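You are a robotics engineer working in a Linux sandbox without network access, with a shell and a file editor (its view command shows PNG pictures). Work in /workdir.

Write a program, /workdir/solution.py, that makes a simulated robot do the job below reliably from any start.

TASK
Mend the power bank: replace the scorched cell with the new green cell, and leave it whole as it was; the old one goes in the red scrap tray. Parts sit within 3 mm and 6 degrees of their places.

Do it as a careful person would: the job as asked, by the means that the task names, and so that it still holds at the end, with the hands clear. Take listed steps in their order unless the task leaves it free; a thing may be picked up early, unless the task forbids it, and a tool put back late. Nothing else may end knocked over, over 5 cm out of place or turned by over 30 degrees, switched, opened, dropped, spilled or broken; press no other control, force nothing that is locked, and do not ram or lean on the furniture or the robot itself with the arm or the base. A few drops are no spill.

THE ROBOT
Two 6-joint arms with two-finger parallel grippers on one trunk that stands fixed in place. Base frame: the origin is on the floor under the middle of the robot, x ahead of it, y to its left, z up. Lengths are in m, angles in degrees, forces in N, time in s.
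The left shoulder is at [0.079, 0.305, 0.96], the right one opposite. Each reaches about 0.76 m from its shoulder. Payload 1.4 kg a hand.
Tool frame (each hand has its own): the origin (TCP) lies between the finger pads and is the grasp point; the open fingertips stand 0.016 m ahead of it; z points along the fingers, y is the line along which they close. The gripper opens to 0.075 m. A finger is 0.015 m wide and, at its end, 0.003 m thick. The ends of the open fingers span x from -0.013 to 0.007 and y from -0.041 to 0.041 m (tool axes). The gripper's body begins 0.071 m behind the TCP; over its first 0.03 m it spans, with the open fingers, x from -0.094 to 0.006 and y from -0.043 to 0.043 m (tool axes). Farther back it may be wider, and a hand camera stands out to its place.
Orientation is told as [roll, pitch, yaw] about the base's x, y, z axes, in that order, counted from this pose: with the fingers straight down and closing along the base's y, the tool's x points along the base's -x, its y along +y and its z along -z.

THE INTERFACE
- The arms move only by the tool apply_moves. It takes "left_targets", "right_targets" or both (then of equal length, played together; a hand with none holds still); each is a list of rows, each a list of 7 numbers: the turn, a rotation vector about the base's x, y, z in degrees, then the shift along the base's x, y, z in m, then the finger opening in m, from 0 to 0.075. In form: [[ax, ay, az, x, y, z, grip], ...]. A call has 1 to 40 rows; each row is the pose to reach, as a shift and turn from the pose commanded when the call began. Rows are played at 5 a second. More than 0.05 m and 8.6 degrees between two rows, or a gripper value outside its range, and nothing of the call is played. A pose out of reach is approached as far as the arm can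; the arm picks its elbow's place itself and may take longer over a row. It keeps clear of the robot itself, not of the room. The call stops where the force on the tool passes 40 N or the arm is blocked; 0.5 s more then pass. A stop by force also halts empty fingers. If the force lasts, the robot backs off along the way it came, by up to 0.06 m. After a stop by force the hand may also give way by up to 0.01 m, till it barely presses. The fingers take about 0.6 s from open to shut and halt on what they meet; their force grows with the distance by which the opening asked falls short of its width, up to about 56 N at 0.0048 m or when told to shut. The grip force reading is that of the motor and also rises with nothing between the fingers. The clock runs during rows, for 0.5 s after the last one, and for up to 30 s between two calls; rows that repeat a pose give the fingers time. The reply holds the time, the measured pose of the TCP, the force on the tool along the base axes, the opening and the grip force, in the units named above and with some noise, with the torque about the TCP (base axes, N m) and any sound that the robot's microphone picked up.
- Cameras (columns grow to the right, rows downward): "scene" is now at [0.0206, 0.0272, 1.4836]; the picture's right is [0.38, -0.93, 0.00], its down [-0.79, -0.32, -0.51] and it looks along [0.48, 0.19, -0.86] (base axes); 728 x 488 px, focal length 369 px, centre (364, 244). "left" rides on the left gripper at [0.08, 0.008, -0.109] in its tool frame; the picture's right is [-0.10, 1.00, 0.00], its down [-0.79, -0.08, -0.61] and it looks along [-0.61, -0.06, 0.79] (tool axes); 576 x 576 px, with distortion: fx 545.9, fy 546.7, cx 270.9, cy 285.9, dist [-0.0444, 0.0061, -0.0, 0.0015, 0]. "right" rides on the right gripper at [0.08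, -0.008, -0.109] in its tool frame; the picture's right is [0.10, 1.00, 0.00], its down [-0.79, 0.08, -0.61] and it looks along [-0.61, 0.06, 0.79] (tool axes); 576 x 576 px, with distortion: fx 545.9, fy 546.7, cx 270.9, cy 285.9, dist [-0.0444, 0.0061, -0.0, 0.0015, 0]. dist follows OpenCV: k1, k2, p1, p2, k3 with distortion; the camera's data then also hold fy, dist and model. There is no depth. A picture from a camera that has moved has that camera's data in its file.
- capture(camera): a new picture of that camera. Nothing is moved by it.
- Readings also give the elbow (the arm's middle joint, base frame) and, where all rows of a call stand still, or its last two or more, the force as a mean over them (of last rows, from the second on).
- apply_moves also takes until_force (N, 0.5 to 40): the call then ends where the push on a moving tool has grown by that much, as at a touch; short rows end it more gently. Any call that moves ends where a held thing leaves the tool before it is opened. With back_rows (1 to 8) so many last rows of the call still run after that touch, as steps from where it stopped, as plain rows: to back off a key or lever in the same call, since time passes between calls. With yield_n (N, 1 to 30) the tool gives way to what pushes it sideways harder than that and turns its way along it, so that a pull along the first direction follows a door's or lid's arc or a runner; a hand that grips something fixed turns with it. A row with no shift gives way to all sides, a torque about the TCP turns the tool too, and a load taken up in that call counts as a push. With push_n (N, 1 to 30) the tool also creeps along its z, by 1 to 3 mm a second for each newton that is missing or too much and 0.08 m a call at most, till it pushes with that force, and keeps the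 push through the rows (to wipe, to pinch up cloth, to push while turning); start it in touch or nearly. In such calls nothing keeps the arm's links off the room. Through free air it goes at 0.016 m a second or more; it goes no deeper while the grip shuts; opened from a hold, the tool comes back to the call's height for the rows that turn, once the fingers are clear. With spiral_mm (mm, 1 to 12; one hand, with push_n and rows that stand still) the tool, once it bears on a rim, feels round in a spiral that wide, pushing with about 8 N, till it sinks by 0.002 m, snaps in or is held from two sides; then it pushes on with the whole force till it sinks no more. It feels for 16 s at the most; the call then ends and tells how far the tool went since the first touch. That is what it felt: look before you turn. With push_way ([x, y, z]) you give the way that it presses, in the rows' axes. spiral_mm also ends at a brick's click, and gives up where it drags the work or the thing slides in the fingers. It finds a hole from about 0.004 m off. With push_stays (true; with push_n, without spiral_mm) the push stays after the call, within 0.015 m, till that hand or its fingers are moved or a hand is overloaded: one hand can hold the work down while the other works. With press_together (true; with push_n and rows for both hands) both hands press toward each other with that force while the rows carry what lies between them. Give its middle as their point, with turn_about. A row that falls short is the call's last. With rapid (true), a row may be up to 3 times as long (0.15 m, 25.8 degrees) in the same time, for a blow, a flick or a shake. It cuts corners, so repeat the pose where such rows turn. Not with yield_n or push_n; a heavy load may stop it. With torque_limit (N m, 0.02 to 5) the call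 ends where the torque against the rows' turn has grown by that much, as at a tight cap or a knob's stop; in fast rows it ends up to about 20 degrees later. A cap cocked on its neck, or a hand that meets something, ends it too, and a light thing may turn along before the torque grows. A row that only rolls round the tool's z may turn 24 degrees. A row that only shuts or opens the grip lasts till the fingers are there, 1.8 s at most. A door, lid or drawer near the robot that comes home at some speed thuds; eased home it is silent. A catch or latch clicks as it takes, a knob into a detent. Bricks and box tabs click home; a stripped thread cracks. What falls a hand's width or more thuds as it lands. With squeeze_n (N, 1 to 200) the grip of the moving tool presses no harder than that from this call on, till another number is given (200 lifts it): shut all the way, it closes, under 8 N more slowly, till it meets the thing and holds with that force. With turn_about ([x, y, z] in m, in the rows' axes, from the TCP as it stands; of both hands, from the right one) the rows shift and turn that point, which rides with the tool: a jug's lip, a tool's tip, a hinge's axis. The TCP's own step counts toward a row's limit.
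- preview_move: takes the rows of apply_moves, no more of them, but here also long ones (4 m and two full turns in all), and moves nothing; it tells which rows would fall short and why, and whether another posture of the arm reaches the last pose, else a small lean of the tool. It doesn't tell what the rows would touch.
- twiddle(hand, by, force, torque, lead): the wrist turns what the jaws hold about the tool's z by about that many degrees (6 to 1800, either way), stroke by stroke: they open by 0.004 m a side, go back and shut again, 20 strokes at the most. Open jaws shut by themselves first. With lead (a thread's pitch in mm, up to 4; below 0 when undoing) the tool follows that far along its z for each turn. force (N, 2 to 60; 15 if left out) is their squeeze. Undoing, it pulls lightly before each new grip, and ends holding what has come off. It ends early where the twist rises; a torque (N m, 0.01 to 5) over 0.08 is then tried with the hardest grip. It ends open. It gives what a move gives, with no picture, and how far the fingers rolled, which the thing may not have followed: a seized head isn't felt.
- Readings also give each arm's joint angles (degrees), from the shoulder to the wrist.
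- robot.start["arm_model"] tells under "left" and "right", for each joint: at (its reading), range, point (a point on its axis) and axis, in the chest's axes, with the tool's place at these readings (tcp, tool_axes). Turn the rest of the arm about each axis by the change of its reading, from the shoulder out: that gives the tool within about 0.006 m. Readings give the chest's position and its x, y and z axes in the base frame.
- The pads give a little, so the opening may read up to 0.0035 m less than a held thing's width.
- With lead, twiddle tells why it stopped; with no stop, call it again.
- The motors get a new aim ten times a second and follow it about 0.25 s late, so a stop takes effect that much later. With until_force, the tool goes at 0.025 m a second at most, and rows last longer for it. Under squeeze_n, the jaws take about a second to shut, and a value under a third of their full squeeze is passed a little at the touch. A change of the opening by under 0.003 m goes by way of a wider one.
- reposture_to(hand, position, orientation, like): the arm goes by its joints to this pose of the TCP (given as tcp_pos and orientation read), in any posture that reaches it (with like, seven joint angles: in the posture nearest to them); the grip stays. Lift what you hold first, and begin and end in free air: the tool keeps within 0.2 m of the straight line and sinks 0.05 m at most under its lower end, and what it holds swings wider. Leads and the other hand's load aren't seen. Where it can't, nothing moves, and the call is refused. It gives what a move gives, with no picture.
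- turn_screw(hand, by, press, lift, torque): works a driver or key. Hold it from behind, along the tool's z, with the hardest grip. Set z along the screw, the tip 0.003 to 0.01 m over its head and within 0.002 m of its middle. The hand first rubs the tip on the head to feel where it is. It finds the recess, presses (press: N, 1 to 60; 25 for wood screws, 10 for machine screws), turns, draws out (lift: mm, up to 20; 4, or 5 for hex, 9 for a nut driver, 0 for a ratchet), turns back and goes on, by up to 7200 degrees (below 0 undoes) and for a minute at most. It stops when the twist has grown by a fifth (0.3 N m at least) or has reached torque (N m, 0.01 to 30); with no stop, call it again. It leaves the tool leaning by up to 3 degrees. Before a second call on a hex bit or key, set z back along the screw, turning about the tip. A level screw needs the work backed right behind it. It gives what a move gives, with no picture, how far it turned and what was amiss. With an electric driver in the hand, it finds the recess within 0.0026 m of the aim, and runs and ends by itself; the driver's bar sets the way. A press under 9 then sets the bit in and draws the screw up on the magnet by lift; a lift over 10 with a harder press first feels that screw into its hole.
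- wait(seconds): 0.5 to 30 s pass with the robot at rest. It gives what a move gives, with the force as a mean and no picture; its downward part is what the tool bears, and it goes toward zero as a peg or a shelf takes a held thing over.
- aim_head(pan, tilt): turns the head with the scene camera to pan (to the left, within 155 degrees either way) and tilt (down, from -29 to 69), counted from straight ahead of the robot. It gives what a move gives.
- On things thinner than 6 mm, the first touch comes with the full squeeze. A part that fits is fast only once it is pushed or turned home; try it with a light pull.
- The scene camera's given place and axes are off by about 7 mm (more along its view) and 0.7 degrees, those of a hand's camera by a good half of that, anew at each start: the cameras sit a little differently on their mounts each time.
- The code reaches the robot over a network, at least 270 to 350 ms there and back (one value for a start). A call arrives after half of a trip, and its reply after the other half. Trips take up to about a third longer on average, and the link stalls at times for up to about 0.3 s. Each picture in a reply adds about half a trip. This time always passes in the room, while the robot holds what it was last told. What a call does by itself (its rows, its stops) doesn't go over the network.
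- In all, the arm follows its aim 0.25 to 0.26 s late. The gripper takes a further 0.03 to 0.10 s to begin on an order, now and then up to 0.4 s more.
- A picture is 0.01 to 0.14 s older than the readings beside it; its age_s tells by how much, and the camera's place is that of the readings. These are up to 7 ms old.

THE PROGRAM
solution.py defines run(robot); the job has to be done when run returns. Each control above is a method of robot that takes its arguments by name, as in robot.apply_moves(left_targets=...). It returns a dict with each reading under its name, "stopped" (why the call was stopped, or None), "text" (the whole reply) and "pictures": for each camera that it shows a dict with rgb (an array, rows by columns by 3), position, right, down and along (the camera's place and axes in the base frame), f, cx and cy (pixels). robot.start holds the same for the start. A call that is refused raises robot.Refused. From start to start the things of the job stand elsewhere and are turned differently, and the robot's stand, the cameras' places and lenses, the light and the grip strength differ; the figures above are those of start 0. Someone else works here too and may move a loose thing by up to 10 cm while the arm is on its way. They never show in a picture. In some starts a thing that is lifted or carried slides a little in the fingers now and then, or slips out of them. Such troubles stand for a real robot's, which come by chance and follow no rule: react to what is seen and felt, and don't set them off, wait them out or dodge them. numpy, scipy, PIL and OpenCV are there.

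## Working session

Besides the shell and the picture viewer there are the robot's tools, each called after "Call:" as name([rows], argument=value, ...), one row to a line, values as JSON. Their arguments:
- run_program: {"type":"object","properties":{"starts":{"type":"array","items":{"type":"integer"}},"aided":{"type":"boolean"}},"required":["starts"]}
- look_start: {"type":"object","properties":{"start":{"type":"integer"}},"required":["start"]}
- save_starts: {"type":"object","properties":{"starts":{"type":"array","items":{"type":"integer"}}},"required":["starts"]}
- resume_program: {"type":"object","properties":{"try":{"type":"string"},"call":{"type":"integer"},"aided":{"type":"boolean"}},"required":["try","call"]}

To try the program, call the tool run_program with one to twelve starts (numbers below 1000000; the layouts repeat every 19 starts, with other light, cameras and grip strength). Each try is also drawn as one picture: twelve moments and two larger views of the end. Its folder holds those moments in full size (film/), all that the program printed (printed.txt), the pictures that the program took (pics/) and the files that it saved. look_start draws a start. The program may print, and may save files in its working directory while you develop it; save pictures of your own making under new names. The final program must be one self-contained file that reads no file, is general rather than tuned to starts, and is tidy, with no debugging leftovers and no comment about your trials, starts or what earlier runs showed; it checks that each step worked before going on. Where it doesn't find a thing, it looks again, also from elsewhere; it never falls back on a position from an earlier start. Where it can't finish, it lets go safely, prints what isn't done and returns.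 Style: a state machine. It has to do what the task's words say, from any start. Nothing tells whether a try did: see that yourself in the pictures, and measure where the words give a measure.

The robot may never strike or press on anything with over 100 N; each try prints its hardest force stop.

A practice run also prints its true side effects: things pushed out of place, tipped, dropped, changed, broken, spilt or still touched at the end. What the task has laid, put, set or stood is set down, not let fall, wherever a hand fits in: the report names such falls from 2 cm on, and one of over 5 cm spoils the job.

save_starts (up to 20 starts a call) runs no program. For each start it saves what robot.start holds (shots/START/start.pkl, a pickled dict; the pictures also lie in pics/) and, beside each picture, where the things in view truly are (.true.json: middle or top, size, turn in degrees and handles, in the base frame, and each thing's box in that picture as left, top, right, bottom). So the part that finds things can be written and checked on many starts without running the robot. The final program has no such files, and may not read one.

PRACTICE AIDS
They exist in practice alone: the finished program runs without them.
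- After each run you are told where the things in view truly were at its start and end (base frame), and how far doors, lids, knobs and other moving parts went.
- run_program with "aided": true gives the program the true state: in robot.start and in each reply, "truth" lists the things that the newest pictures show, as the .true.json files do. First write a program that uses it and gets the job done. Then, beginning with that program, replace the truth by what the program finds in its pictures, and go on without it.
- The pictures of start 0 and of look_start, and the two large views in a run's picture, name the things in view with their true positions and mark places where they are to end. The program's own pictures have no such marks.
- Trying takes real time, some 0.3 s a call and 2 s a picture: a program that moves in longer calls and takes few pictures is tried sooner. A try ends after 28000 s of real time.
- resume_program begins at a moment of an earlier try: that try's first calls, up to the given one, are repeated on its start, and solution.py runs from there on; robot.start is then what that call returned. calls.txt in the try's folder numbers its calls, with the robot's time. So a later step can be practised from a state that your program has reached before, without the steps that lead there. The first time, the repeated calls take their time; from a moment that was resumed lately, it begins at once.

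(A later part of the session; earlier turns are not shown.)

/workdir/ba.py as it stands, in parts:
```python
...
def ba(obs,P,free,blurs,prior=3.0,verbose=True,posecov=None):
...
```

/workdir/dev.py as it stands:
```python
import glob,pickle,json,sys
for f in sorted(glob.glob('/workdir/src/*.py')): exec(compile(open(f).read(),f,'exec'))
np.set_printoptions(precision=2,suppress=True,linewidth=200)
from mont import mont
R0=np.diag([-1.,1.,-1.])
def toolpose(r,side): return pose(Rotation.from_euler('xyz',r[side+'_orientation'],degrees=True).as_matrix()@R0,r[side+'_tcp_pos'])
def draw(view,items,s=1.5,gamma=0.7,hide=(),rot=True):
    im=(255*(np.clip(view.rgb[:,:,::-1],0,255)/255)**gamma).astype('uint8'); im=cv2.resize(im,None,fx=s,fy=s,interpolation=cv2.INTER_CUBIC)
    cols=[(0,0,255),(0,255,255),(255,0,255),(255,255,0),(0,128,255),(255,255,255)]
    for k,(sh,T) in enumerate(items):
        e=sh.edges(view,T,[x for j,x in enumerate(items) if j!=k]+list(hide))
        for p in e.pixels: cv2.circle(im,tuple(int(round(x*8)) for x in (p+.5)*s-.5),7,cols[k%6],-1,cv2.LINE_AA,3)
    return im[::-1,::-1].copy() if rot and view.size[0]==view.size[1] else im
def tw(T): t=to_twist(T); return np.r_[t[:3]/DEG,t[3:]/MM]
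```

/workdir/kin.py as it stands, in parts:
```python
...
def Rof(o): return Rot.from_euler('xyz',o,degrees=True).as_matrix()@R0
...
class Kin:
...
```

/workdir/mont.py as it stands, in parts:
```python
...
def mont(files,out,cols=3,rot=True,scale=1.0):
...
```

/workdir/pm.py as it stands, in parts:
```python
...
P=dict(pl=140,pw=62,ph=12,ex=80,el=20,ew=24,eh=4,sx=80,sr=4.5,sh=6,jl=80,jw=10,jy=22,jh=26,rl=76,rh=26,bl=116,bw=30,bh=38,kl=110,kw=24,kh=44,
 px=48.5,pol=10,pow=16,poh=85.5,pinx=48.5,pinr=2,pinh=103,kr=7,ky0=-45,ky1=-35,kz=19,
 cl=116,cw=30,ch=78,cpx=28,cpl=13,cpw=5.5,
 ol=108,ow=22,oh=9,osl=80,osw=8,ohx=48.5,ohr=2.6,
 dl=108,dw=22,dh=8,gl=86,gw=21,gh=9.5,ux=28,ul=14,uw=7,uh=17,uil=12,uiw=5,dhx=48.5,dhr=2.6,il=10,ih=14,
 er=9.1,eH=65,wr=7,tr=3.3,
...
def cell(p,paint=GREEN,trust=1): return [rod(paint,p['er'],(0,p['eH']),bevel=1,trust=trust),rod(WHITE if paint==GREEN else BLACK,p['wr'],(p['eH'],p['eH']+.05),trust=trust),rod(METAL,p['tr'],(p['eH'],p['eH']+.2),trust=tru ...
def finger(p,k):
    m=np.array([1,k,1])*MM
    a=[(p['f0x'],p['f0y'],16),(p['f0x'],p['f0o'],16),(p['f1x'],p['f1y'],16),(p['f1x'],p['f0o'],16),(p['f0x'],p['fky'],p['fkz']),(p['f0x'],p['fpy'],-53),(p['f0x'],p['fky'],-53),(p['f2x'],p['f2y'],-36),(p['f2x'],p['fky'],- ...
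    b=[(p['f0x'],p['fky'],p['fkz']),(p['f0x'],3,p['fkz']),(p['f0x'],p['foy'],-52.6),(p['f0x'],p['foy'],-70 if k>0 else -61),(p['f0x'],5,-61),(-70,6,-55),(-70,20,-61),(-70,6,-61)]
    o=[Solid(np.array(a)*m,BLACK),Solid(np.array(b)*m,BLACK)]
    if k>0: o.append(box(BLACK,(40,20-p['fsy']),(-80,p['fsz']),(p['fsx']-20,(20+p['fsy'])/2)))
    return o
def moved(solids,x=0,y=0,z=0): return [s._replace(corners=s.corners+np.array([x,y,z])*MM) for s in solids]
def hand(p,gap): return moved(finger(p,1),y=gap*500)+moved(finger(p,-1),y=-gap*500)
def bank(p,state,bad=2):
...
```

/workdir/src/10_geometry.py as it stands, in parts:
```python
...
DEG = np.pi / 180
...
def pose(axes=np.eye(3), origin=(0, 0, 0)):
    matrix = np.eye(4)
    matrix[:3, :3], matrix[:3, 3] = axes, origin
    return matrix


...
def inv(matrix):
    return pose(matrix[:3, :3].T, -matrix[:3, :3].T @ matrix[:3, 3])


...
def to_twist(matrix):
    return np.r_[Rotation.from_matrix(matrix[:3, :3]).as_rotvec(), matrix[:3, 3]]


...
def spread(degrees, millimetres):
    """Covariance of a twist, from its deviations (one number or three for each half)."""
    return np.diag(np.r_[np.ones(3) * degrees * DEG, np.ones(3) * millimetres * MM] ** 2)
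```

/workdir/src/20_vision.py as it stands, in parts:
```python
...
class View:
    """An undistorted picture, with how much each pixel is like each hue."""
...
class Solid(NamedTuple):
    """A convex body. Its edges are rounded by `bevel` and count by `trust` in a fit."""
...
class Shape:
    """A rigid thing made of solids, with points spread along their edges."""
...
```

View /workdir/v/m.png

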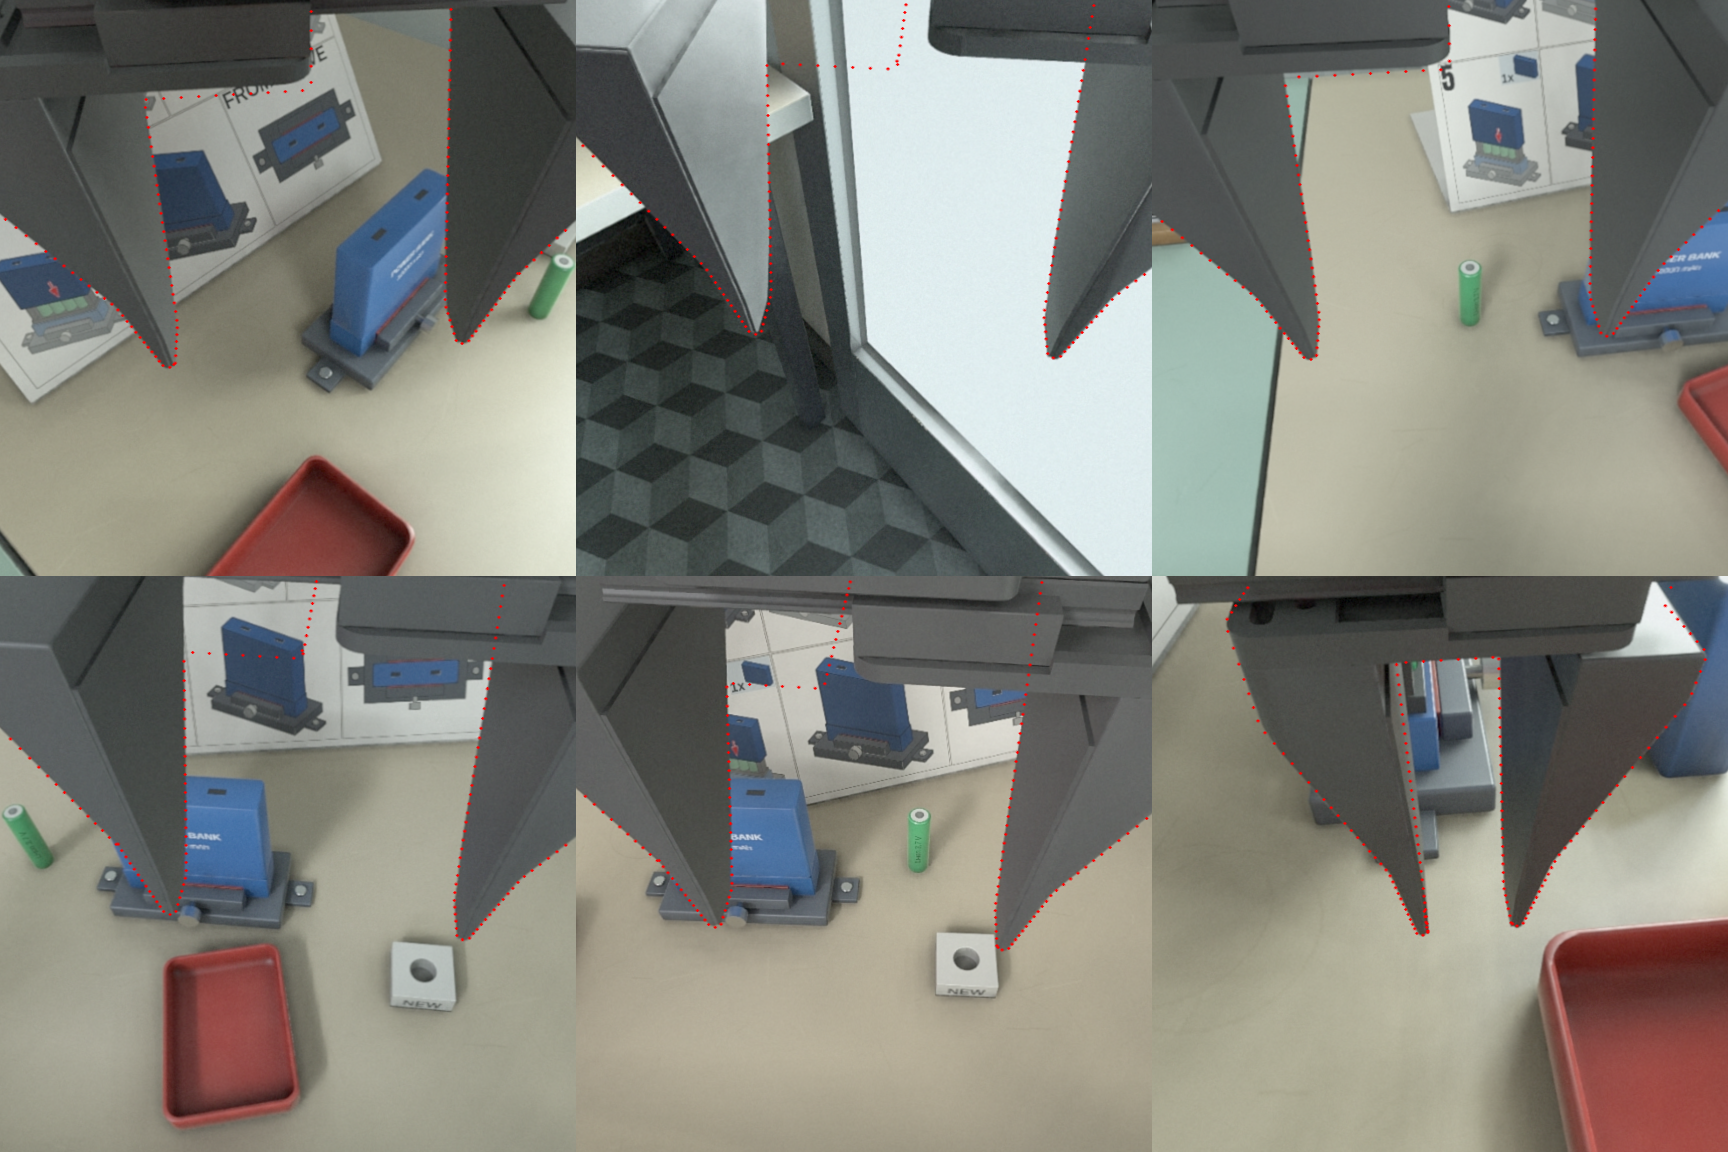

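```bash
cd /workdir && cat > explib2.py <<'EOF'
import sys,time,pickle; sys.path.insert(0,'/workdir')
exec(open('/workdir/src/10_geometry.py').read())
from kin import Kin,Rof,J
np.set_printoptions(precision=2,suppress=True,linewidth=200)
def tp(p,o): return pose(Rof(o),p)
class A2:
    def __init__(s,robot,side):
        s.r=robot; s.side=side; s.last=robot.start; s.K=Kin(robot.start,side); s.cmd=s.T; s.grip=.075; s.log=[]; s.qc=s.q
    @property
    def T(s): return tp(s.last[s.side+'_tcp_pos'],s.last[s.side+'_orientation'])
    @property
    def q(s): return s.ik(s.T,np.radians(np.array(s.last[s.side+'_joint angles'])[J]))
    def fk(s,q): p,R=s.K.fk(q); return pose(R,p)
    def ik(s,T,q0=None):
        q,e=s.K.ik(T[:3,3],T[:3,:3],s.qc if q0 is None else q0)
        return q if e<1e-3 else None
    def playq(s,qs,grip=None,**kw):
        if grip is not None: s.grip=grip
        Ts=[s.fk(q) for q in qs]
        rows=[[*map(float,Rotation.from_matrix(T[:3,:3]@s.cmd[:3,:3].T).as_rotvec(degrees=True)),*map(float,T[:3,3]-s.cmd[:3,3]),s.grip] for T in Ts]
        s.last=s.r.apply_moves(**{s.side+'_targets':rows},**kw); s.cmd=Ts[-1]; s.qc=qs[-1]
        s.log.append(dict(qc=s.qc,q=s.q,read={k:v for k,v in s.last.items() if k not in('pictures','truth')}))
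        if s.last['stopped']: print(s.last['stopped'])
    def go(s,T,grip=None,hold=1):
        q=s.ik(T)
        if q is None or q[2]<np.radians(15) or np.min(np.minimum(q-s.K.rng[:,0],s.K.rng[:,1]-q))<np.radians(3): print('skip'); return False
        d=to_twist(inv(s.cmd)@T); n=int(max(2,np.linalg.norm(d[:3])/DEG/5+1,np.linalg.norm(d[3:])/.025+1))
        s.playq([s.qc+(q-s.qc)*k/n for k in range(1,n+1)]+[q]*hold,grip); return True
    def cap(s,tag='',cam=None):
        r=s.r.capture(camera=cam or s.side)
        s.log.append(dict(s.log[-1],tag=tag,side=s.side,pic=r['pictures'][cam or s.side],truth=r.get('truth')))
    def save(s): pickle.dump(dict(log=s.log,start=dict(s.r.start)),open('log.pkl','wb'))
EOF
cat > solution.py <<'EOF'
import sys; sys.path.insert(0,'/workdir')
from explib2 import *
def run(robot):
    t0=time.time()
    cv=[t for t in robot.start['truth'] if t['name']=='blue cover'][0]
    side='left' if cv['centre'][1]>0.05 else 'right'
    L=A2(robot,side); c=np.array(cv['centre']); c[2]=0; yaw=cv['yaw'] if side=='left' else cv['yaw']+180
    if side=='right':
        O=A2(robot,'left'); O.go(tp([.25,.35,1.0],[0,0,0]))
    u=np.array([np.cos(yaw*DEG),np.sin(yaw*DEG),0]); sg=1 if side=='left' else -1
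    L.go(tp(c-0.02*u+0.92*Z,[0,-15,yaw+sg*30]))
    for a,pitch,back,z in [(0,-10,.05,.88),(30,-10,.04,.88),(60,-10,.04,.88),(90,-10,.04,.88),(120,-5,.04,.89),(90,0,.06,.92),(90,-20,.06,.84),(45,-25,.05,.87),(0,-25,.06,.87),(-20,-10,.06,.89),(0,0,.08,.90),(35,-10,.04,.88)]:
        y=yaw+sg*a; f=np.array([np.cos(y*DEG),np.sin(y*DEG),0])
        if L.go(tp(c-back*f+z*Z,[0,pitch,y])):
            L.cap('view'); print('view',a,(L.qc-L.q)/DEG)
    q0=L.qc.copy()
    for rep in range(1):
      for k in [0.3,0.6,0.9,1.2,1.5,3,2.7,2.4,2.1,1.8,1.5,1.2,0.9,0,-1.5,-0.7,0,0.7]:
        q=q0+k*DEG*np.array([1,-1,1,1,1,1]); L.playq([q]*2); L.cap('step'); print(k,(L.q-q0)/DEG,(L.qc-L.q)/DEG)
    for k in range(3):
        L.last=robot.wait(seconds=2); print('wait',(L.qc-L.q)/DEG)
    y=yaw+sg*90; f=np.array([np.cos(y*DEG),np.sin(y*DEG),0])
    L.go(tp(c-.19*f+.88*Z,[0,15,y]))
    for g in (.075,.05,.03,.02):
        L.playq([L.qc]*3,g); L.cap('gap')
    L.save(); print(time.time()-t0)
EOF
```

```text
(no output)
```

Call:
run_program(starts=[0,3,7,17], aided=true)

```text
start 0: the program ran to its end; ended at 88 s after 73 calls; force stops 0; side effects: none; picture: runs/006_start0/film.png
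truly, at the start (base frame, m): new green cell middle [0.456, 0.149, 0.763], turned -107.0 degrees; blue cover middle [0.467, 0.283, 0.807], turned -45.0 degrees; red scrap tray top [0.269, 0.368, 0.734], turned -45.0 degrees; red scrap tray middle [0.269, 0.368, 0.742], turned -45.0 degrees; power bank leaflet middle [0.614, 0.469, 0.863], turned -50.0 degrees; small monitor middle [0.255, 0.728, 0.775], turned -45.0 degrees; wooden monitor holder middle [0.255, 0.728, 0.739], turned -45.0 degrees
truly, at the end (base frame, m): new green cell middle [0.456, 0.149, 0.763], turned -107.0 degrees; blue cover middle [0.467, 0.283, 0.807], turned -45.0 degrees; red scrap tray top [0.269, 0.368, 0.734], turned -45.0 degrees; white cell holder middle [0.544, 0.106, 0.739], turned -45.0 degrees; red scrap tray middle [0.269, 0.368, 0.742], turned -45.0 degrees; power bank leaflet middle [0.614, 0.469, 0.863], turned -50.0 degrees
view 0 [-0.09  0.35 -0.11  0.16 -0.1  -0.34]
view 30 [ 0.09 -0.27  0.21 -0.18  0.16  0.09]
view 60 [ 0.2  -0.05 -0.15  0.05  0.21  0.29]
view 90 [0.16 0.11 0.06 0.08 0.21 0.19]
view 120 [-0.2   0.08  0.09 -0.1  -0.19  0.3 ]
view 90 [-0.14 -0.4  -0.29  0.38 -0.4  -0.14]
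view 90 [ 0.2  -0.36  0.37 -0.25  0.33  0.21]
view 45 [-0.28 -0.26  0.2  -0.26 -0.46 -0.17]
view 0 [-0.11  0.48 -0.56  0.41 -0.26 -0.12]
view -20 [ 0.17  0.26 -0.16  0.07  0.26 -0.35]
view 0 [ 0.16 -0.08 -0.35  0.28  0.14 -0.04]
view 35 [ 0.08 -0.26  0.21 -0.25 -0.03  0.08]
0.3 [0.11 0.06 0.18 0.25 0.09 0.1 ] [ 0.19 -0.36  0.12  0.05  0.21  0.2 ]
0.6 [0.52 0.01 0.26 0.57 0.47 0.3 ] [ 0.08 -0.61  0.34  0.03  0.13  0.3 ]
0.9 [ 0.62 -0.52  0.7   0.68  0.39  0.39] [ 0.28 -0.38  0.2   0.22  0.51  0.51]
1.2 [ 1.   -0.8   1.05  0.96  0.86  1.16] [ 0.2  -0.4   0.15  0.24  0.34  0.04]
1.5 [ 1.18 -1.22  1.3   1.3   1.09  1.24] [ 0.32 -0.28  0.2   0.2   0.41  0.26]
3 [ 2.78 -2.99  3.12  2.7   2.83  2.49] [ 0.22 -0.01 -0.12  0.3   0.17  0.51]
2.7 [ 2.64 -2.9   2.82  2.81  2.83  2.55] [ 0.06  0.2  -0.12 -0.11 -0.13  0.15]
2.4 [ 2.42 -2.57  2.38  2.66  2.51  2.64] [-0.02  0.17  0.02 -0.26 -0.11 -0.24]
2.1 [ 2.13 -2.19  2.19  2.38  2.28  2.46] [-0.03  0.09 -0.09 -0.28 -0.18 -0.36]
1.8 [ 1.98 -2.    1.97  1.81  2.14  1.92] [-0.18  0.2  -0.17 -0.01 -0.34 -0.12]
1.5 [ 1.63 -1.62  1.54  1.78  1.9   1.67] [-0.13  0.12 -0.04 -0.28 -0.4  -0.17]
1.2 [ 1.42 -1.18  1.01  1.79  1.57  1.56] [-0.22 -0.02  0.19 -0.59 -0.37 -0.36]
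0.9 [ 0.98 -1.1   0.99  0.98  1.1   1.04] [-0.08  0.2  -0.09 -0.08 -0.2  -0.14]
0 [ 0.27 -0.39  0.42  0.1   0.5   0.46] [-0.27  0.39 -0.42 -0.1  -0.5  -0.46]
-1.5 [-1.42  1.03 -1.   -1.49 -0.98 -1.26] [-0.08  0.47 -0.5  -0.01 -0.52 -0.24]
-0.7 [-1.    0.89 -0.42 -1.17 -0.69 -0.97] [ 0.3  -0.19 -0.28  0.47 -0.01  0.27]
0 [-0.3   0.25  0.08 -0.27 -0.45 -0.3 ] [ 0.3  -0.25 -0.08  0.27  0.45  0.3 ]
0.7 [ 0.66 -0.62  0.96  0.29  0.6   0.64] [ 0.04 -0.08 -0.26  0.41  0.1   0.06]
wait [ 0.06 -0.04 -0.32  0.33  0.08 -0.01]
wait [ 0.06 -0.04 -0.32  0.33  0.08 -0.01]
wait [ 0.06 -0.04 -0.32  0.33  0.08 -0.01]
69.02171277999878

start 3: the program ran to its end; ended at 91 s after 72 calls; force stops 0; side effects: none; picture: runs/006_start3/film.png
truly, at the start (base frame, m): new green cell middle [0.29, -0.147, 0.763], turned 127.0 degrees; blue cover middle [0.48, -0.03, 0.807], turned -90.0 degrees; red scrap tray top [0.4, 0.17, 0.734], turned -90.0 degrees; red scrap tray middle [0.4, 0.17, 0.742], turned -90.0 degrees; white cell holder middle [0.41, -0.21, 0.739], turned -90.0 degrees; power bank leaflet middle [0.693, -0.106, 0.863], turned -70.0 degrees
truly, at the end (base frame, m): new green cell middle [0.29, -0.147, 0.763], turned 127.0 degrees; blue cover middle [0.48, -0.03, 0.807], turned -90.0 degrees; red scrap tray top [0.4, 0.17, 0.734], turned -90.0 degrees; white cell holder middle [0.41, -0.21, 0.739], turned -90.0 degrees; red scrap tray middle [0.4, 0.17, 0.742], turned -90.0 degrees; silver lens adapter middle [0.465, 0.475, 0.742], turned -90.0 degrees; zoom lens middle [0.465, 0.555, 0.776], turned -90.0 degrees; power bank leaflet middle [0.693, -0.106, 0.863], turned -70.0 degrees; red column knob middle [0.55, 0.475, 0.739],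 turned -90.0 degrees
view 0 [-0.23 -0.34  0.85 -0.67 -0.26 -0.5 ]
view 30 [ 0.2  -0.36 -0.16 -0.09  0.28  0.25]
view 60 [ 0.1  -0.57  0.45 -0.28  0.09  0.39]
view 90 [ 0.04 -0.21  0.66 -0.36  0.13  0.35]
view 120 [-0.11  0.39 -0.21  0.24 -0.12  0.33]
skip
view 90 [ 0.13 -0.34  0.02 -0.07  0.16 -0.34]
view 45 [-0.18 -0.19 -0.24  0.07 -0.26 -0.13]
view 0 [-0.28  0.45 -0.31  0.33 -0.54 -0.43]
view -20 [ 0.33  0.56 -0.74  0.61  0.15 -0.05]
view 0 [ 0.26 -1.07  1.35 -0.72  0.46  0.36]
view 35 [ 0.18 -0.65  0.41 -0.32  0.03  0.31]
0.3 [ 0.15 -0.27  0.84 -0.02  0.27  0.21] [ 0.15 -0.03 -0.54  0.32  0.03  0.09]
0.6 [ 0.44 -0.39  0.64  0.55  0.42  0.38] [ 0.16 -0.21 -0.04  0.05  0.18  0.22]
0.9 [ 0.67 -0.31  0.27  1.39  0.67  0.47] [ 0.23 -0.59  0.63 -0.49  0.23  0.43]
1.2 [ 0.93 -0.73  1.03  1.17  0.63  0.63] [ 0.27 -0.47  0.17  0.03  0.57  0.57]
1.5 [ 1.32 -1.34  1.65  1.34  1.26  1.4 ] [ 0.18 -0.16 -0.15  0.16  0.24  0.1 ]
3 [ 2.9  -2.85  3.31  2.64  2.84  2.6 ] [ 0.1  -0.15 -0.31  0.36  0.16  0.4 ]
2.7 [ 2.7  -2.78  3.25  2.21  2.8   2.61] [ 0.    0.08 -0.55  0.49 -0.1   0.09]
2.4 [ 2.52 -2.67  2.45  2.34  2.56  2.46] [-0.12  0.27 -0.05  0.06 -0.16 -0.06]
2.1 [ 2.2  -2.14  2.21  2.04  2.32  2.25] [-0.1   0.04 -0.11  0.06 -0.22 -0.15]
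1.8 [ 1.93 -2.08  1.71  1.93  2.07  2.01] [-0.13  0.28  0.09 -0.13 -0.27 -0.21]
1.5 [ 1.67 -1.61  1.51  1.42  1.84  1.86] [-0.17  0.11 -0.01  0.08 -0.34 -0.36]
1.2 [ 1.42 -1.55  1.45  1.3   1.6   1.33] [-0.22  0.35 -0.25 -0.1  -0.4  -0.13]
0.9 [ 1.22 -1.15  0.96  0.95  1.31  1.25] [-0.32  0.25 -0.06 -0.05 -0.41 -0.35]
0 [ 0.05 -0.36  0.57 -0.14  0.09  0.34] [-0.05  0.36 -0.57  0.14 -0.09 -0.34]
-1.5 [-1.41  1.24 -1.26 -1.37 -1.31 -1.18] [-0.09  0.26 -0.24 -0.13 -0.19 -0.32]
-0.7 [-0.93  1.04 -0.76 -0.6  -0.76 -0.89] [ 0.23 -0.34  0.06 -0.1   0.06  0.19]
0 [-0.12  0.53 -0.18 -0.03 -0.23 -0.24] [ 0.12 -0.53  0.18  0.03  0.23  0.24]
0.7 [0.52 0.03 0.19 0.76 0.53 0.65] [ 0.18 -0.73  0.51 -0.06  0.17  0.05]
wait [ 0.21 -0.77  0.6  -0.14  0.26  0.09]
wait [ 0.2  -0.75  0.55 -0.12  0.26  0.08]
wait [ 0.16 -0.71  0.51 -0.07  0.16  0.03]
71.9079270362854

start 7: the program ran to its end; ended at 88 s after 73 calls; force stops 0; side effects: none; picture: runs/006_start7/film.png
truly, at the start (base frame, m): new green cell middle [0.33, 0.456, 0.763], turned 105.0 degrees; blue cover middle [0.396, 0.354, 0.807], turned -45.0 degrees; red scrap tray top [0.198, 0.438, 0.734], turned -45.0 degrees; red scrap tray middle [0.198, 0.438, 0.742], turned -45.0 degrees; white cell holder middle [0.474, 0.177, 0.739], turned -45.0 degrees; power bank leaflet middle [0.583, 0.602, 0.863], turned -40.0 degrees
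truly, at the end (base frame, m): new green cell middle [0.33, 0.456, 0.763], turned 105.0 degrees; blue cover middle [0.396, 0.354, 0.807], turned -45.0 degrees; red scrap tray top [0.198, 0.438, 0.734], turned -45.0 degrees; white cell holder middle [0.474, 0.177, 0.739], turned -45.0 degrees; red scrap tray middle [0.198, 0.438, 0.742], turned -45.0 degrees
view 0 [ 0.    0.23  0.05  0.06 -0.09 -0.25]
view 30 [ 0.01 -0.32  0.26 -0.22  0.09  0.03]
view 60 [-0.12 -0.4   0.21 -0.11  0.05  0.08]
view 90 [ 0.26  0.11  0.01 -0.1   0.02  0.16]
view 120 [-0.05  0.26 -0.34  0.36 -0.1   0.17]
view 90 [-0.1  -0.47 -0.01  0.1  -0.33 -0.4 ]
view 90 [ 0.11 -0.05  0.06 -0.26  0.04  0.14]
view 45 [-0.04 -0.14 -0.05  0.1  -0.08 -0.12]
view 0 [ 0.02  0.34 -0.31  0.06 -0.15 -0.11]
view -20 [ 0.03  0.32 -0.47  0.33  0.18 -0.3 ]
view 0 [ 0.22 -0.26  0.03  0.16  0.27  0.13]
view 35 [-0.06 -0.09 -0.19  0.26 -0.25 -0.16]
0.3 [ 0.28 -0.2   0.5  -0.16  0.22  0.37] [ 0.02 -0.1  -0.2   0.46  0.08 -0.07]
0.6 [ 0.71 -0.4   0.63  0.07  0.64  0.58] [-0.11 -0.2  -0.03  0.53 -0.04  0.02]
0.9 [ 0.86 -0.55  0.74  0.74  0.67  0.6 ] [ 0.04 -0.35  0.16  0.16  0.23  0.3 ]
1.2 [ 1.12 -0.75  0.88  0.9   1.02  1.25] [ 0.08 -0.45  0.32  0.3   0.18 -0.05]
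1.5 [ 1.31 -1.24  1.3   1.63  1.26  1.3 ] [ 0.19 -0.26  0.2  -0.13  0.24  0.2 ]
3 [ 2.7  -2.6   2.59  2.83  2.64  2.43] [ 0.3  -0.4   0.41  0.17  0.36  0.57]
2.7 [ 2.7  -2.5   2.51  2.91  2.67  2.43] [ 0.   -0.2   0.19 -0.21  0.03  0.27]
2.4 [ 2.49 -2.47  2.51  2.32  2.46  2.24] [-0.09  0.07 -0.11  0.08 -0.06  0.16]
2.1 [ 2.39 -2.17  2.07  2.32  2.51  2.14] [-0.29  0.07  0.03 -0.22 -0.41 -0.04]
1.8 [ 2.01 -1.84  1.89  2.09  2.13  1.87] [-0.21  0.04 -0.09 -0.29 -0.33 -0.07]
1.5 [ 1.75 -1.7   1.8   1.49  1.84  1.84] [-0.25  0.2  -0.3   0.01 -0.34 -0.34]
1.2 [ 1.42 -1.14  1.24  1.47  1.89  1.52] [-0.22 -0.06 -0.04 -0.27 -0.69 -0.32]
0.9 [ 0.98 -1.05  1.01  1.03  1.08  1.01] [-0.08  0.15 -0.11 -0.13 -0.18 -0.11]
0 [ 0.4  -0.11 -0.09  0.45  0.52  0.58] [-0.4   0.11  0.09 -0.45 -0.52 -0.58]
-1.5 [-1.3   1.38 -1.34 -1.3  -1.19 -1.29] [-0.2   0.12 -0.16 -0.2  -0.31 -0.21]
-0.7 [-0.74  1.08 -1.04 -0.68 -0.84 -0.79] [ 0.04 -0.38  0.34 -0.02  0.14  0.09]
0 [-0.12  0.3  -0.23  0.06 -0.35 -0.42] [ 0.12 -0.3   0.23 -0.06  0.35  0.42]
0.7 [ 0.6  -0.61  0.75  0.32  0.47  0.46] [ 0.1  -0.09 -0.05  0.38  0.23  0.24]
wait [ 0.09 -0.15  0.02  0.27  0.19  0.23]
wait [ 0.07 -0.15  0.02  0.27  0.19  0.21]
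wait [ 0.07 -0.13 -0.01  0.28  0.19  0.21]
68.93195176124573

start 17: the program ran to its end; ended at 96 s after 74 calls; force stops 0; side effects: none; picture: runs/006_start17/film.png
truly, at the start (base frame, m): new green cell middle [0.405, -0.122, 0.763], turned -22.0 degrees; blue cover middle [0.48, -0.13, 0.807], turned -90.0 degrees; red scrap tray top [0.4, 0.07, 0.734], turned -90.0 degrees; white cell holder middle [0.41, -0.31, 0.739], turned -90.0 degrees; red scrap tray middle [0.4, 0.07, 0.742], turned -90.0 degrees; power bank leaflet middle [0.668, -0.146, 0.863], turned -93.0 degrees
truly, at the end (base frame, m): new green cell middle [0.405, -0.122, 0.763], turned -22.0 degrees; blue cover middle [0.48, -0.13, 0.807], turned -90.0 degrees; red scrap tray top [0.4, 0.07, 0.734], turned -90.0 degrees; white cell holder middle [0.41, -0.31, 0.739], turned -90.0 degrees; red scrap tray middle [0.4, 0.07, 0.742], turned -90.0 degrees; zoom lens middle [0.465, 0.455, 0.776], turned -90.0 degrees; silver lens adapter middle [0.465, 0.375, 0.742], turned -90.0 degrees; power bank leaflet middle [0.668, -0.146, 0.863], turned -93.0 degrees; red column knob middle [0.55, 0.375, 0.739], turned -90.0 degrees; blue camera middle [0.55, 0.455, 0.75], turned -90.0 degrees; focus arm middle [0.506, 0.56, 0.744], turned -90.0 degrees
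view 0 [-0.11  0.46 -0.08  0.19  0.13 -0.11]
view 30 [ 0.1  -0.25  0.02 -0.27  0.28  0.25]
view 60 [ 0.28 -0.41 -0.07 -0.    0.48  0.29]
view 90 [ 0.12  0.21 -0.74  0.55  0.05  0.32]
view 120 [ 0.    0.56 -0.78  0.72  0.    0.04]
view 90 [-0.02 -0.2  -0.73  0.59 -0.29 -0.22]
view 90 [ 0.09 -0.71  0.42 -0.13  0.04  0.12]
view 45 [-0.17 -0.45 -0.15 -0.04 -0.31 -0.13]
view 0 [-0.13  0.2  -0.04 -0.08 -0.12 -0.25]
view -20 [ 0.17  0.49 -0.27  0.29  0.23 -0.22]
view 0 [ 0.27 -0.53  0.53 -0.61  0.4   0.38]
view 35 [ 0.26 -0.69  0.55 -0.6  -0.17  0.52]
0.3 [-0.   -0.15  0.42  0.36  0.15 -0.26] [ 0.3  -0.15 -0.12 -0.06  0.15  0.56]
0.6 [ 0.44 -0.3   0.49  0.7   0.47  0.45] [ 0.16 -0.3   0.11 -0.1   0.13  0.15]
0.9 [ 0.82 -0.7   0.61  1.38  0.78  0.7 ] [ 0.08 -0.2   0.29 -0.48  0.12  0.2 ]
1.2 [ 0.9  -0.9   1.18  1.18  0.69  0.86] [ 0.3  -0.3   0.02  0.02  0.51  0.34]
1.5 [ 1.36 -1.51  1.96  1.25  1.25  1.1 ] [ 0.14  0.01 -0.46  0.25  0.25  0.4 ]
3 [ 2.82 -2.72  2.79  3.05  2.54  2.86] [ 0.18 -0.28  0.21 -0.05  0.46  0.14]
2.7 [ 2.76 -2.66  2.67  2.98  2.57  2.8 ] [-0.06 -0.04  0.03 -0.28  0.13 -0.1 ]
2.4 [ 2.52 -2.65  2.66  2.54  2.51  2.59] [-0.12  0.25 -0.26 -0.14 -0.11 -0.19]
2.1 [ 2.22 -2.34  2.04  2.53  2.28  2.51] [-0.12  0.24  0.06 -0.43 -0.18 -0.41]
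1.8 [ 1.93 -2.    1.85  2.13  1.91  1.84] [-0.13  0.2  -0.05 -0.33 -0.11 -0.04]
1.5 [ 1.54 -1.76  1.68  1.87  1.65  1.66] [-0.04  0.26 -0.18 -0.37 -0.15 -0.16]
1.2 [ 1.25 -1.47  1.75  0.9   1.49  1.03] [-0.05  0.27 -0.55  0.3  -0.29  0.17]
0.9 [ 0.86 -1.4   1.46  0.59  1.01  0.98] [ 0.04  0.5  -0.56  0.31 -0.11 -0.08]
0 [-0.13 -0.22  0.08  0.15 -0.02 -0.12] [ 0.13  0.22 -0.08 -0.15  0.02  0.12]
-1.5 [-1.49  0.58 -0.48 -1.8  -1.26 -1.18] [-0.01  0.92 -1.02  0.3  -0.24 -0.32]
-0.7 [-1.01  0.83 -0.41 -0.93 -0.84 -1.04] [ 0.31 -0.13 -0.29  0.23  0.14  0.34]
0 [-0.3  -0.02  0.65 -0.65 -0.49 -0.49] [ 0.3   0.02 -0.65  0.65  0.49  0.49]
0.7 [ 0.41 -0.7   1.16  0.28  0.35  0.43] [ 0.29  0.   -0.46  0.42  0.35  0.27]
wait [ 0.29  0.01 -0.44  0.4   0.35  0.27]
wait [ 0.28  0.02 -0.46  0.41  0.34  0.25]
wait [ 0.28  0.02 -0.45  0.39  0.34  0.25]
74.74460864067078
```

```bash
cd /workdir; ls runs
```

```text
002_start1
003_start0
004_start0
005_start0
006_start0
006_start17
006_start3
006_start7
```

```bash
cd /workdir && python3 - <<'EOF'
s=open('pm.py').read()
a=s.index('def finger'); b=s.index('def moved')
s=s[:a]+'''P.update(f0y=0.37, f0o=3.07, f1x=-7, f1y=0.46, fky=8.16, fkz=-10.6, foy=25.15, f2x=-68, f2y=3.59,f3x=-68,f3y=3.59, fsz=-62.5, fsx=6, fsy=-35.05)
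P.update(pw=68,jw=12,jy=23,ky0=-50,ky1=-39,sx=82,ex=81,el=24,pinh=104)
def finger(p,k,slider):
    m=np.array([1,k,1])*MM; fx,fy=(p['f2x'],p['f2y']) if slider else (p['f3x'],p['f3y'])
    a=[(p['f0x'],p['f0y'],16),(p['f0x'],p['f0o'],16),(p['f1x'],p['f1y'],16),(p['f1x'],p['f0o'],16),(p['f0x'],p['fky'],p['fkz']),(p['f0x'],p['fpy'],-53),(p['f0x'],p['fky'],-53),(fx,fy,-55),(fx,p['fky'],-55)]
    b=[(p['f0x'],p['fky'],p['fkz']),(p['f0x'],3,p['fkz']),(p['f0x'],p['foy'],-52.6),(p['f0x'],p['foy'],-61),(p['f0x'],5,-61),(-70,8,-55),(-70,20,-61),(-70,8,-61)]
    o=[Solid(np.array(a)*m,BLACK),Solid(np.array(b)*m,BLACK)]
    if slider: o.append(box(BLACK,(4,24-p['fsy']),(-80,p['fsz']),(p['fsx']-2,k*(24+p['fsy'])/2)))
    return o
'''+s[b:]
s=s.replace("def hand(p,gap): return moved(finger(p,1),y=gap*500)+moved(finger(p,-1),y=-gap*500)","def hand(p,gap,side='left'): return moved(finger(p,1,side=='left'),y=gap*500)+moved(finger(p,-1,side!='left'),y=-gap*500)")
open('pm.py','w').write(s)
EOF
cat > t2.py <<'EOF'
from ba import *
obs=[]
for s in range(19):
    d=pickle.load(open(f'shots/{s}/start.pkl','rb'))
    for side in('left','right'):
        v=View(d['pictures'][side]); obs.append(dict(view=v,gap=.0749,T0=inv(v.pose)@toolpose(d,side),nm=(s,side),side=side))
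for s in (0,3,7,17):
  for e in pickle.load(open(f'runs/006_start{s}/log.pkl','rb'))['log']:
    if e.get('tag')=='gap':
        sd=e['side']; v=View(e['pic']); obs.append(dict(view=v,gap=e['read'][sd+'_finger_gap'],T0=inv(v.pose)@toolpose(e['read'],sd),nm=(s,e['read'][sd+'_finger_gap']),side=sd))
for o in obs:
    o.update(key=(o['gap'],o['side']),build=lambda p,g=o['gap'],sd=o['side']:hand(p,g,sd),others=[],kw=dict(creases=0),cov=spread(.4,3))
    o['T']=fit(o['view'],Shape(*o['build'](P),creases=0),o['T0'],spread(.4,3)).pose
ba(obs,P,['f0y','f0o','f1x','f1y','fky','fkz','foy','f2x','f2y','f3x','f3y','fsz','fsx','fsy'],[3,3,2,2,1.5,1.5,1.5,1,1,1,1,1])
T=np.array([tw(inv(o['T0'])@o['T']) for o in obs])
for o,t in list(zip(obs,T))[38:]: print(o['nm'],t,tw(o['T']))
print(T[:38].mean(0),T[:38].std(0),T[:38:2].mean(0),T[1:38:2].mean(0))
mont([draw(o['view'],[(o['S'],o['T'])],1) for o in [obs[i] for i in (38,41,42,45,48,52)]],'v/m.png',3,rot=False)
EOF
python3 t2.py
```

```text
blur 3 rms,match 0.952 0.719
blur 3 rms,match 0.925 0.727
blur 2 rms,match 0.75 0.704
blur 2 rms,match 0.721 0.708
blur 1.5 rms,match 0.638 0.693
blur 1.5 rms,match 0.603 0.695
blur 1.5 rms,match 0.588 0.696
blur 1 rms,match 0.521 0.671
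blur 1 rms,match 0.507 0.672
blur 1 rms,match 0.499 0.673
blur 1 rms,match 0.493 0.674
blur 1 rms,match 0.49 0.675
f0y=0.34, f0o=3.20, f1x=-8.19, f1y=0.47, fky=8.20, fkz=-11.59, foy=25.19, f2x=-67.16(±0.7), f2y=3.09, f3x=-67.27(±0.7), f3y=3.06(±0.2), fsz=-64.06, fsx=7.04, fsy=-34.85
(0, 0.0749) [ 0.17  0.12  0.22 -1.4  -2.05  1.42] [ 28.82  31.22 -91.58  -3.01  -2.82 136.62]
(0, 0.0499) [ 0.35  0.17  0.52 -1.97 -2.22  2.61] [ 29.01  31.08 -91.35  -2.95  -3.   137.85]
(0, 0.03) [ 0.28  0.41  0.38 -3.09 -2.44  4.54] [ 29.12  31.37 -91.41  -3.05  -3.28 140.08]
(0, 0.0199) [ 0.35  0.39  0.31 -3.57 -2.46  5.27] [ 29.14  31.32 -91.51  -3.09  -3.28 140.97]
(3, 0.0749) [-0.41 -0.05 -0.26 -1.99  0.06  1.75] [ 30.22  28.01 -81.27   0.18  -3.38 138.46]
(3, 0.0499) [-0.22 -0.27  0.12 -2.53  0.06  3.15] [ 30.31  27.58 -81.07   0.31  -3.68 140.19]
(3, 0.03) [-0.24 -0.13  0.04 -3.76  0.42  5.1 ] [ 30.34  27.78 -81.08   0.28  -3.95 142.47]
(3, 0.0199) [-0.32  0.04 -0.04 -5.44  0.59  8.31] [ 30.43  27.92 -81.1    0.29  -4.52 146.04]
(7, 0.075) [ 1.03 -0.12  0.11 -1.16  1.62 -1.06] [ 29.    30.52 -91.98   1.92  -0.33 134.62]
(7, 0.0499) [ 1.    0.12  0.11 -1.55  1.22 -0.63] [ 29.19  30.73 -91.88   1.86  -0.4  135.06]
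(7, 0.0299) [ 0.76  0.27 -0.11 -2.56  1.01  1.35] [ 29.09  31.09 -91.99   1.77  -0.8  137.26]
(7, 0.02) [ 0.78  0.27 -0.03 -3.77  0.99  3.36] [ 29.12  31.05 -91.94   1.81  -1.   139.61]
(17, 0.0751) [-0.13 -0.28 -0.11 -1.28  3.11 -2.64] [ 30.32  27.46 -81.31   2.61  -0.01 135.18]
(17, 0.05) [-0.22 -0.35 -0.34 -1.83  3.11 -1.53] [ 30.2   27.54 -81.47   2.56  -0.24 136.44]
(17, 0.03) [-0.12 -0.41 -0.14 -2.72  3.17  0.47] [ 30.29  27.45 -81.35   2.64  -0.46 138.45]
(17, 0.02) [-0.09 -0.35 -0.19 -6.2   3.73  5.98] [ 30.27  27.49 -81.38   2.77  -1.35 144.66]
[-0.02 -0.1   0.09 -1.11  0.02  0.66] [0.24 0.31 0.25 2.99 2.54 4.22] [-0.02 -0.09  0.14 -1.11 -0.2   2.73] [-0.02 -0.1   0.05 -1.1   0.24 -1.41]
```

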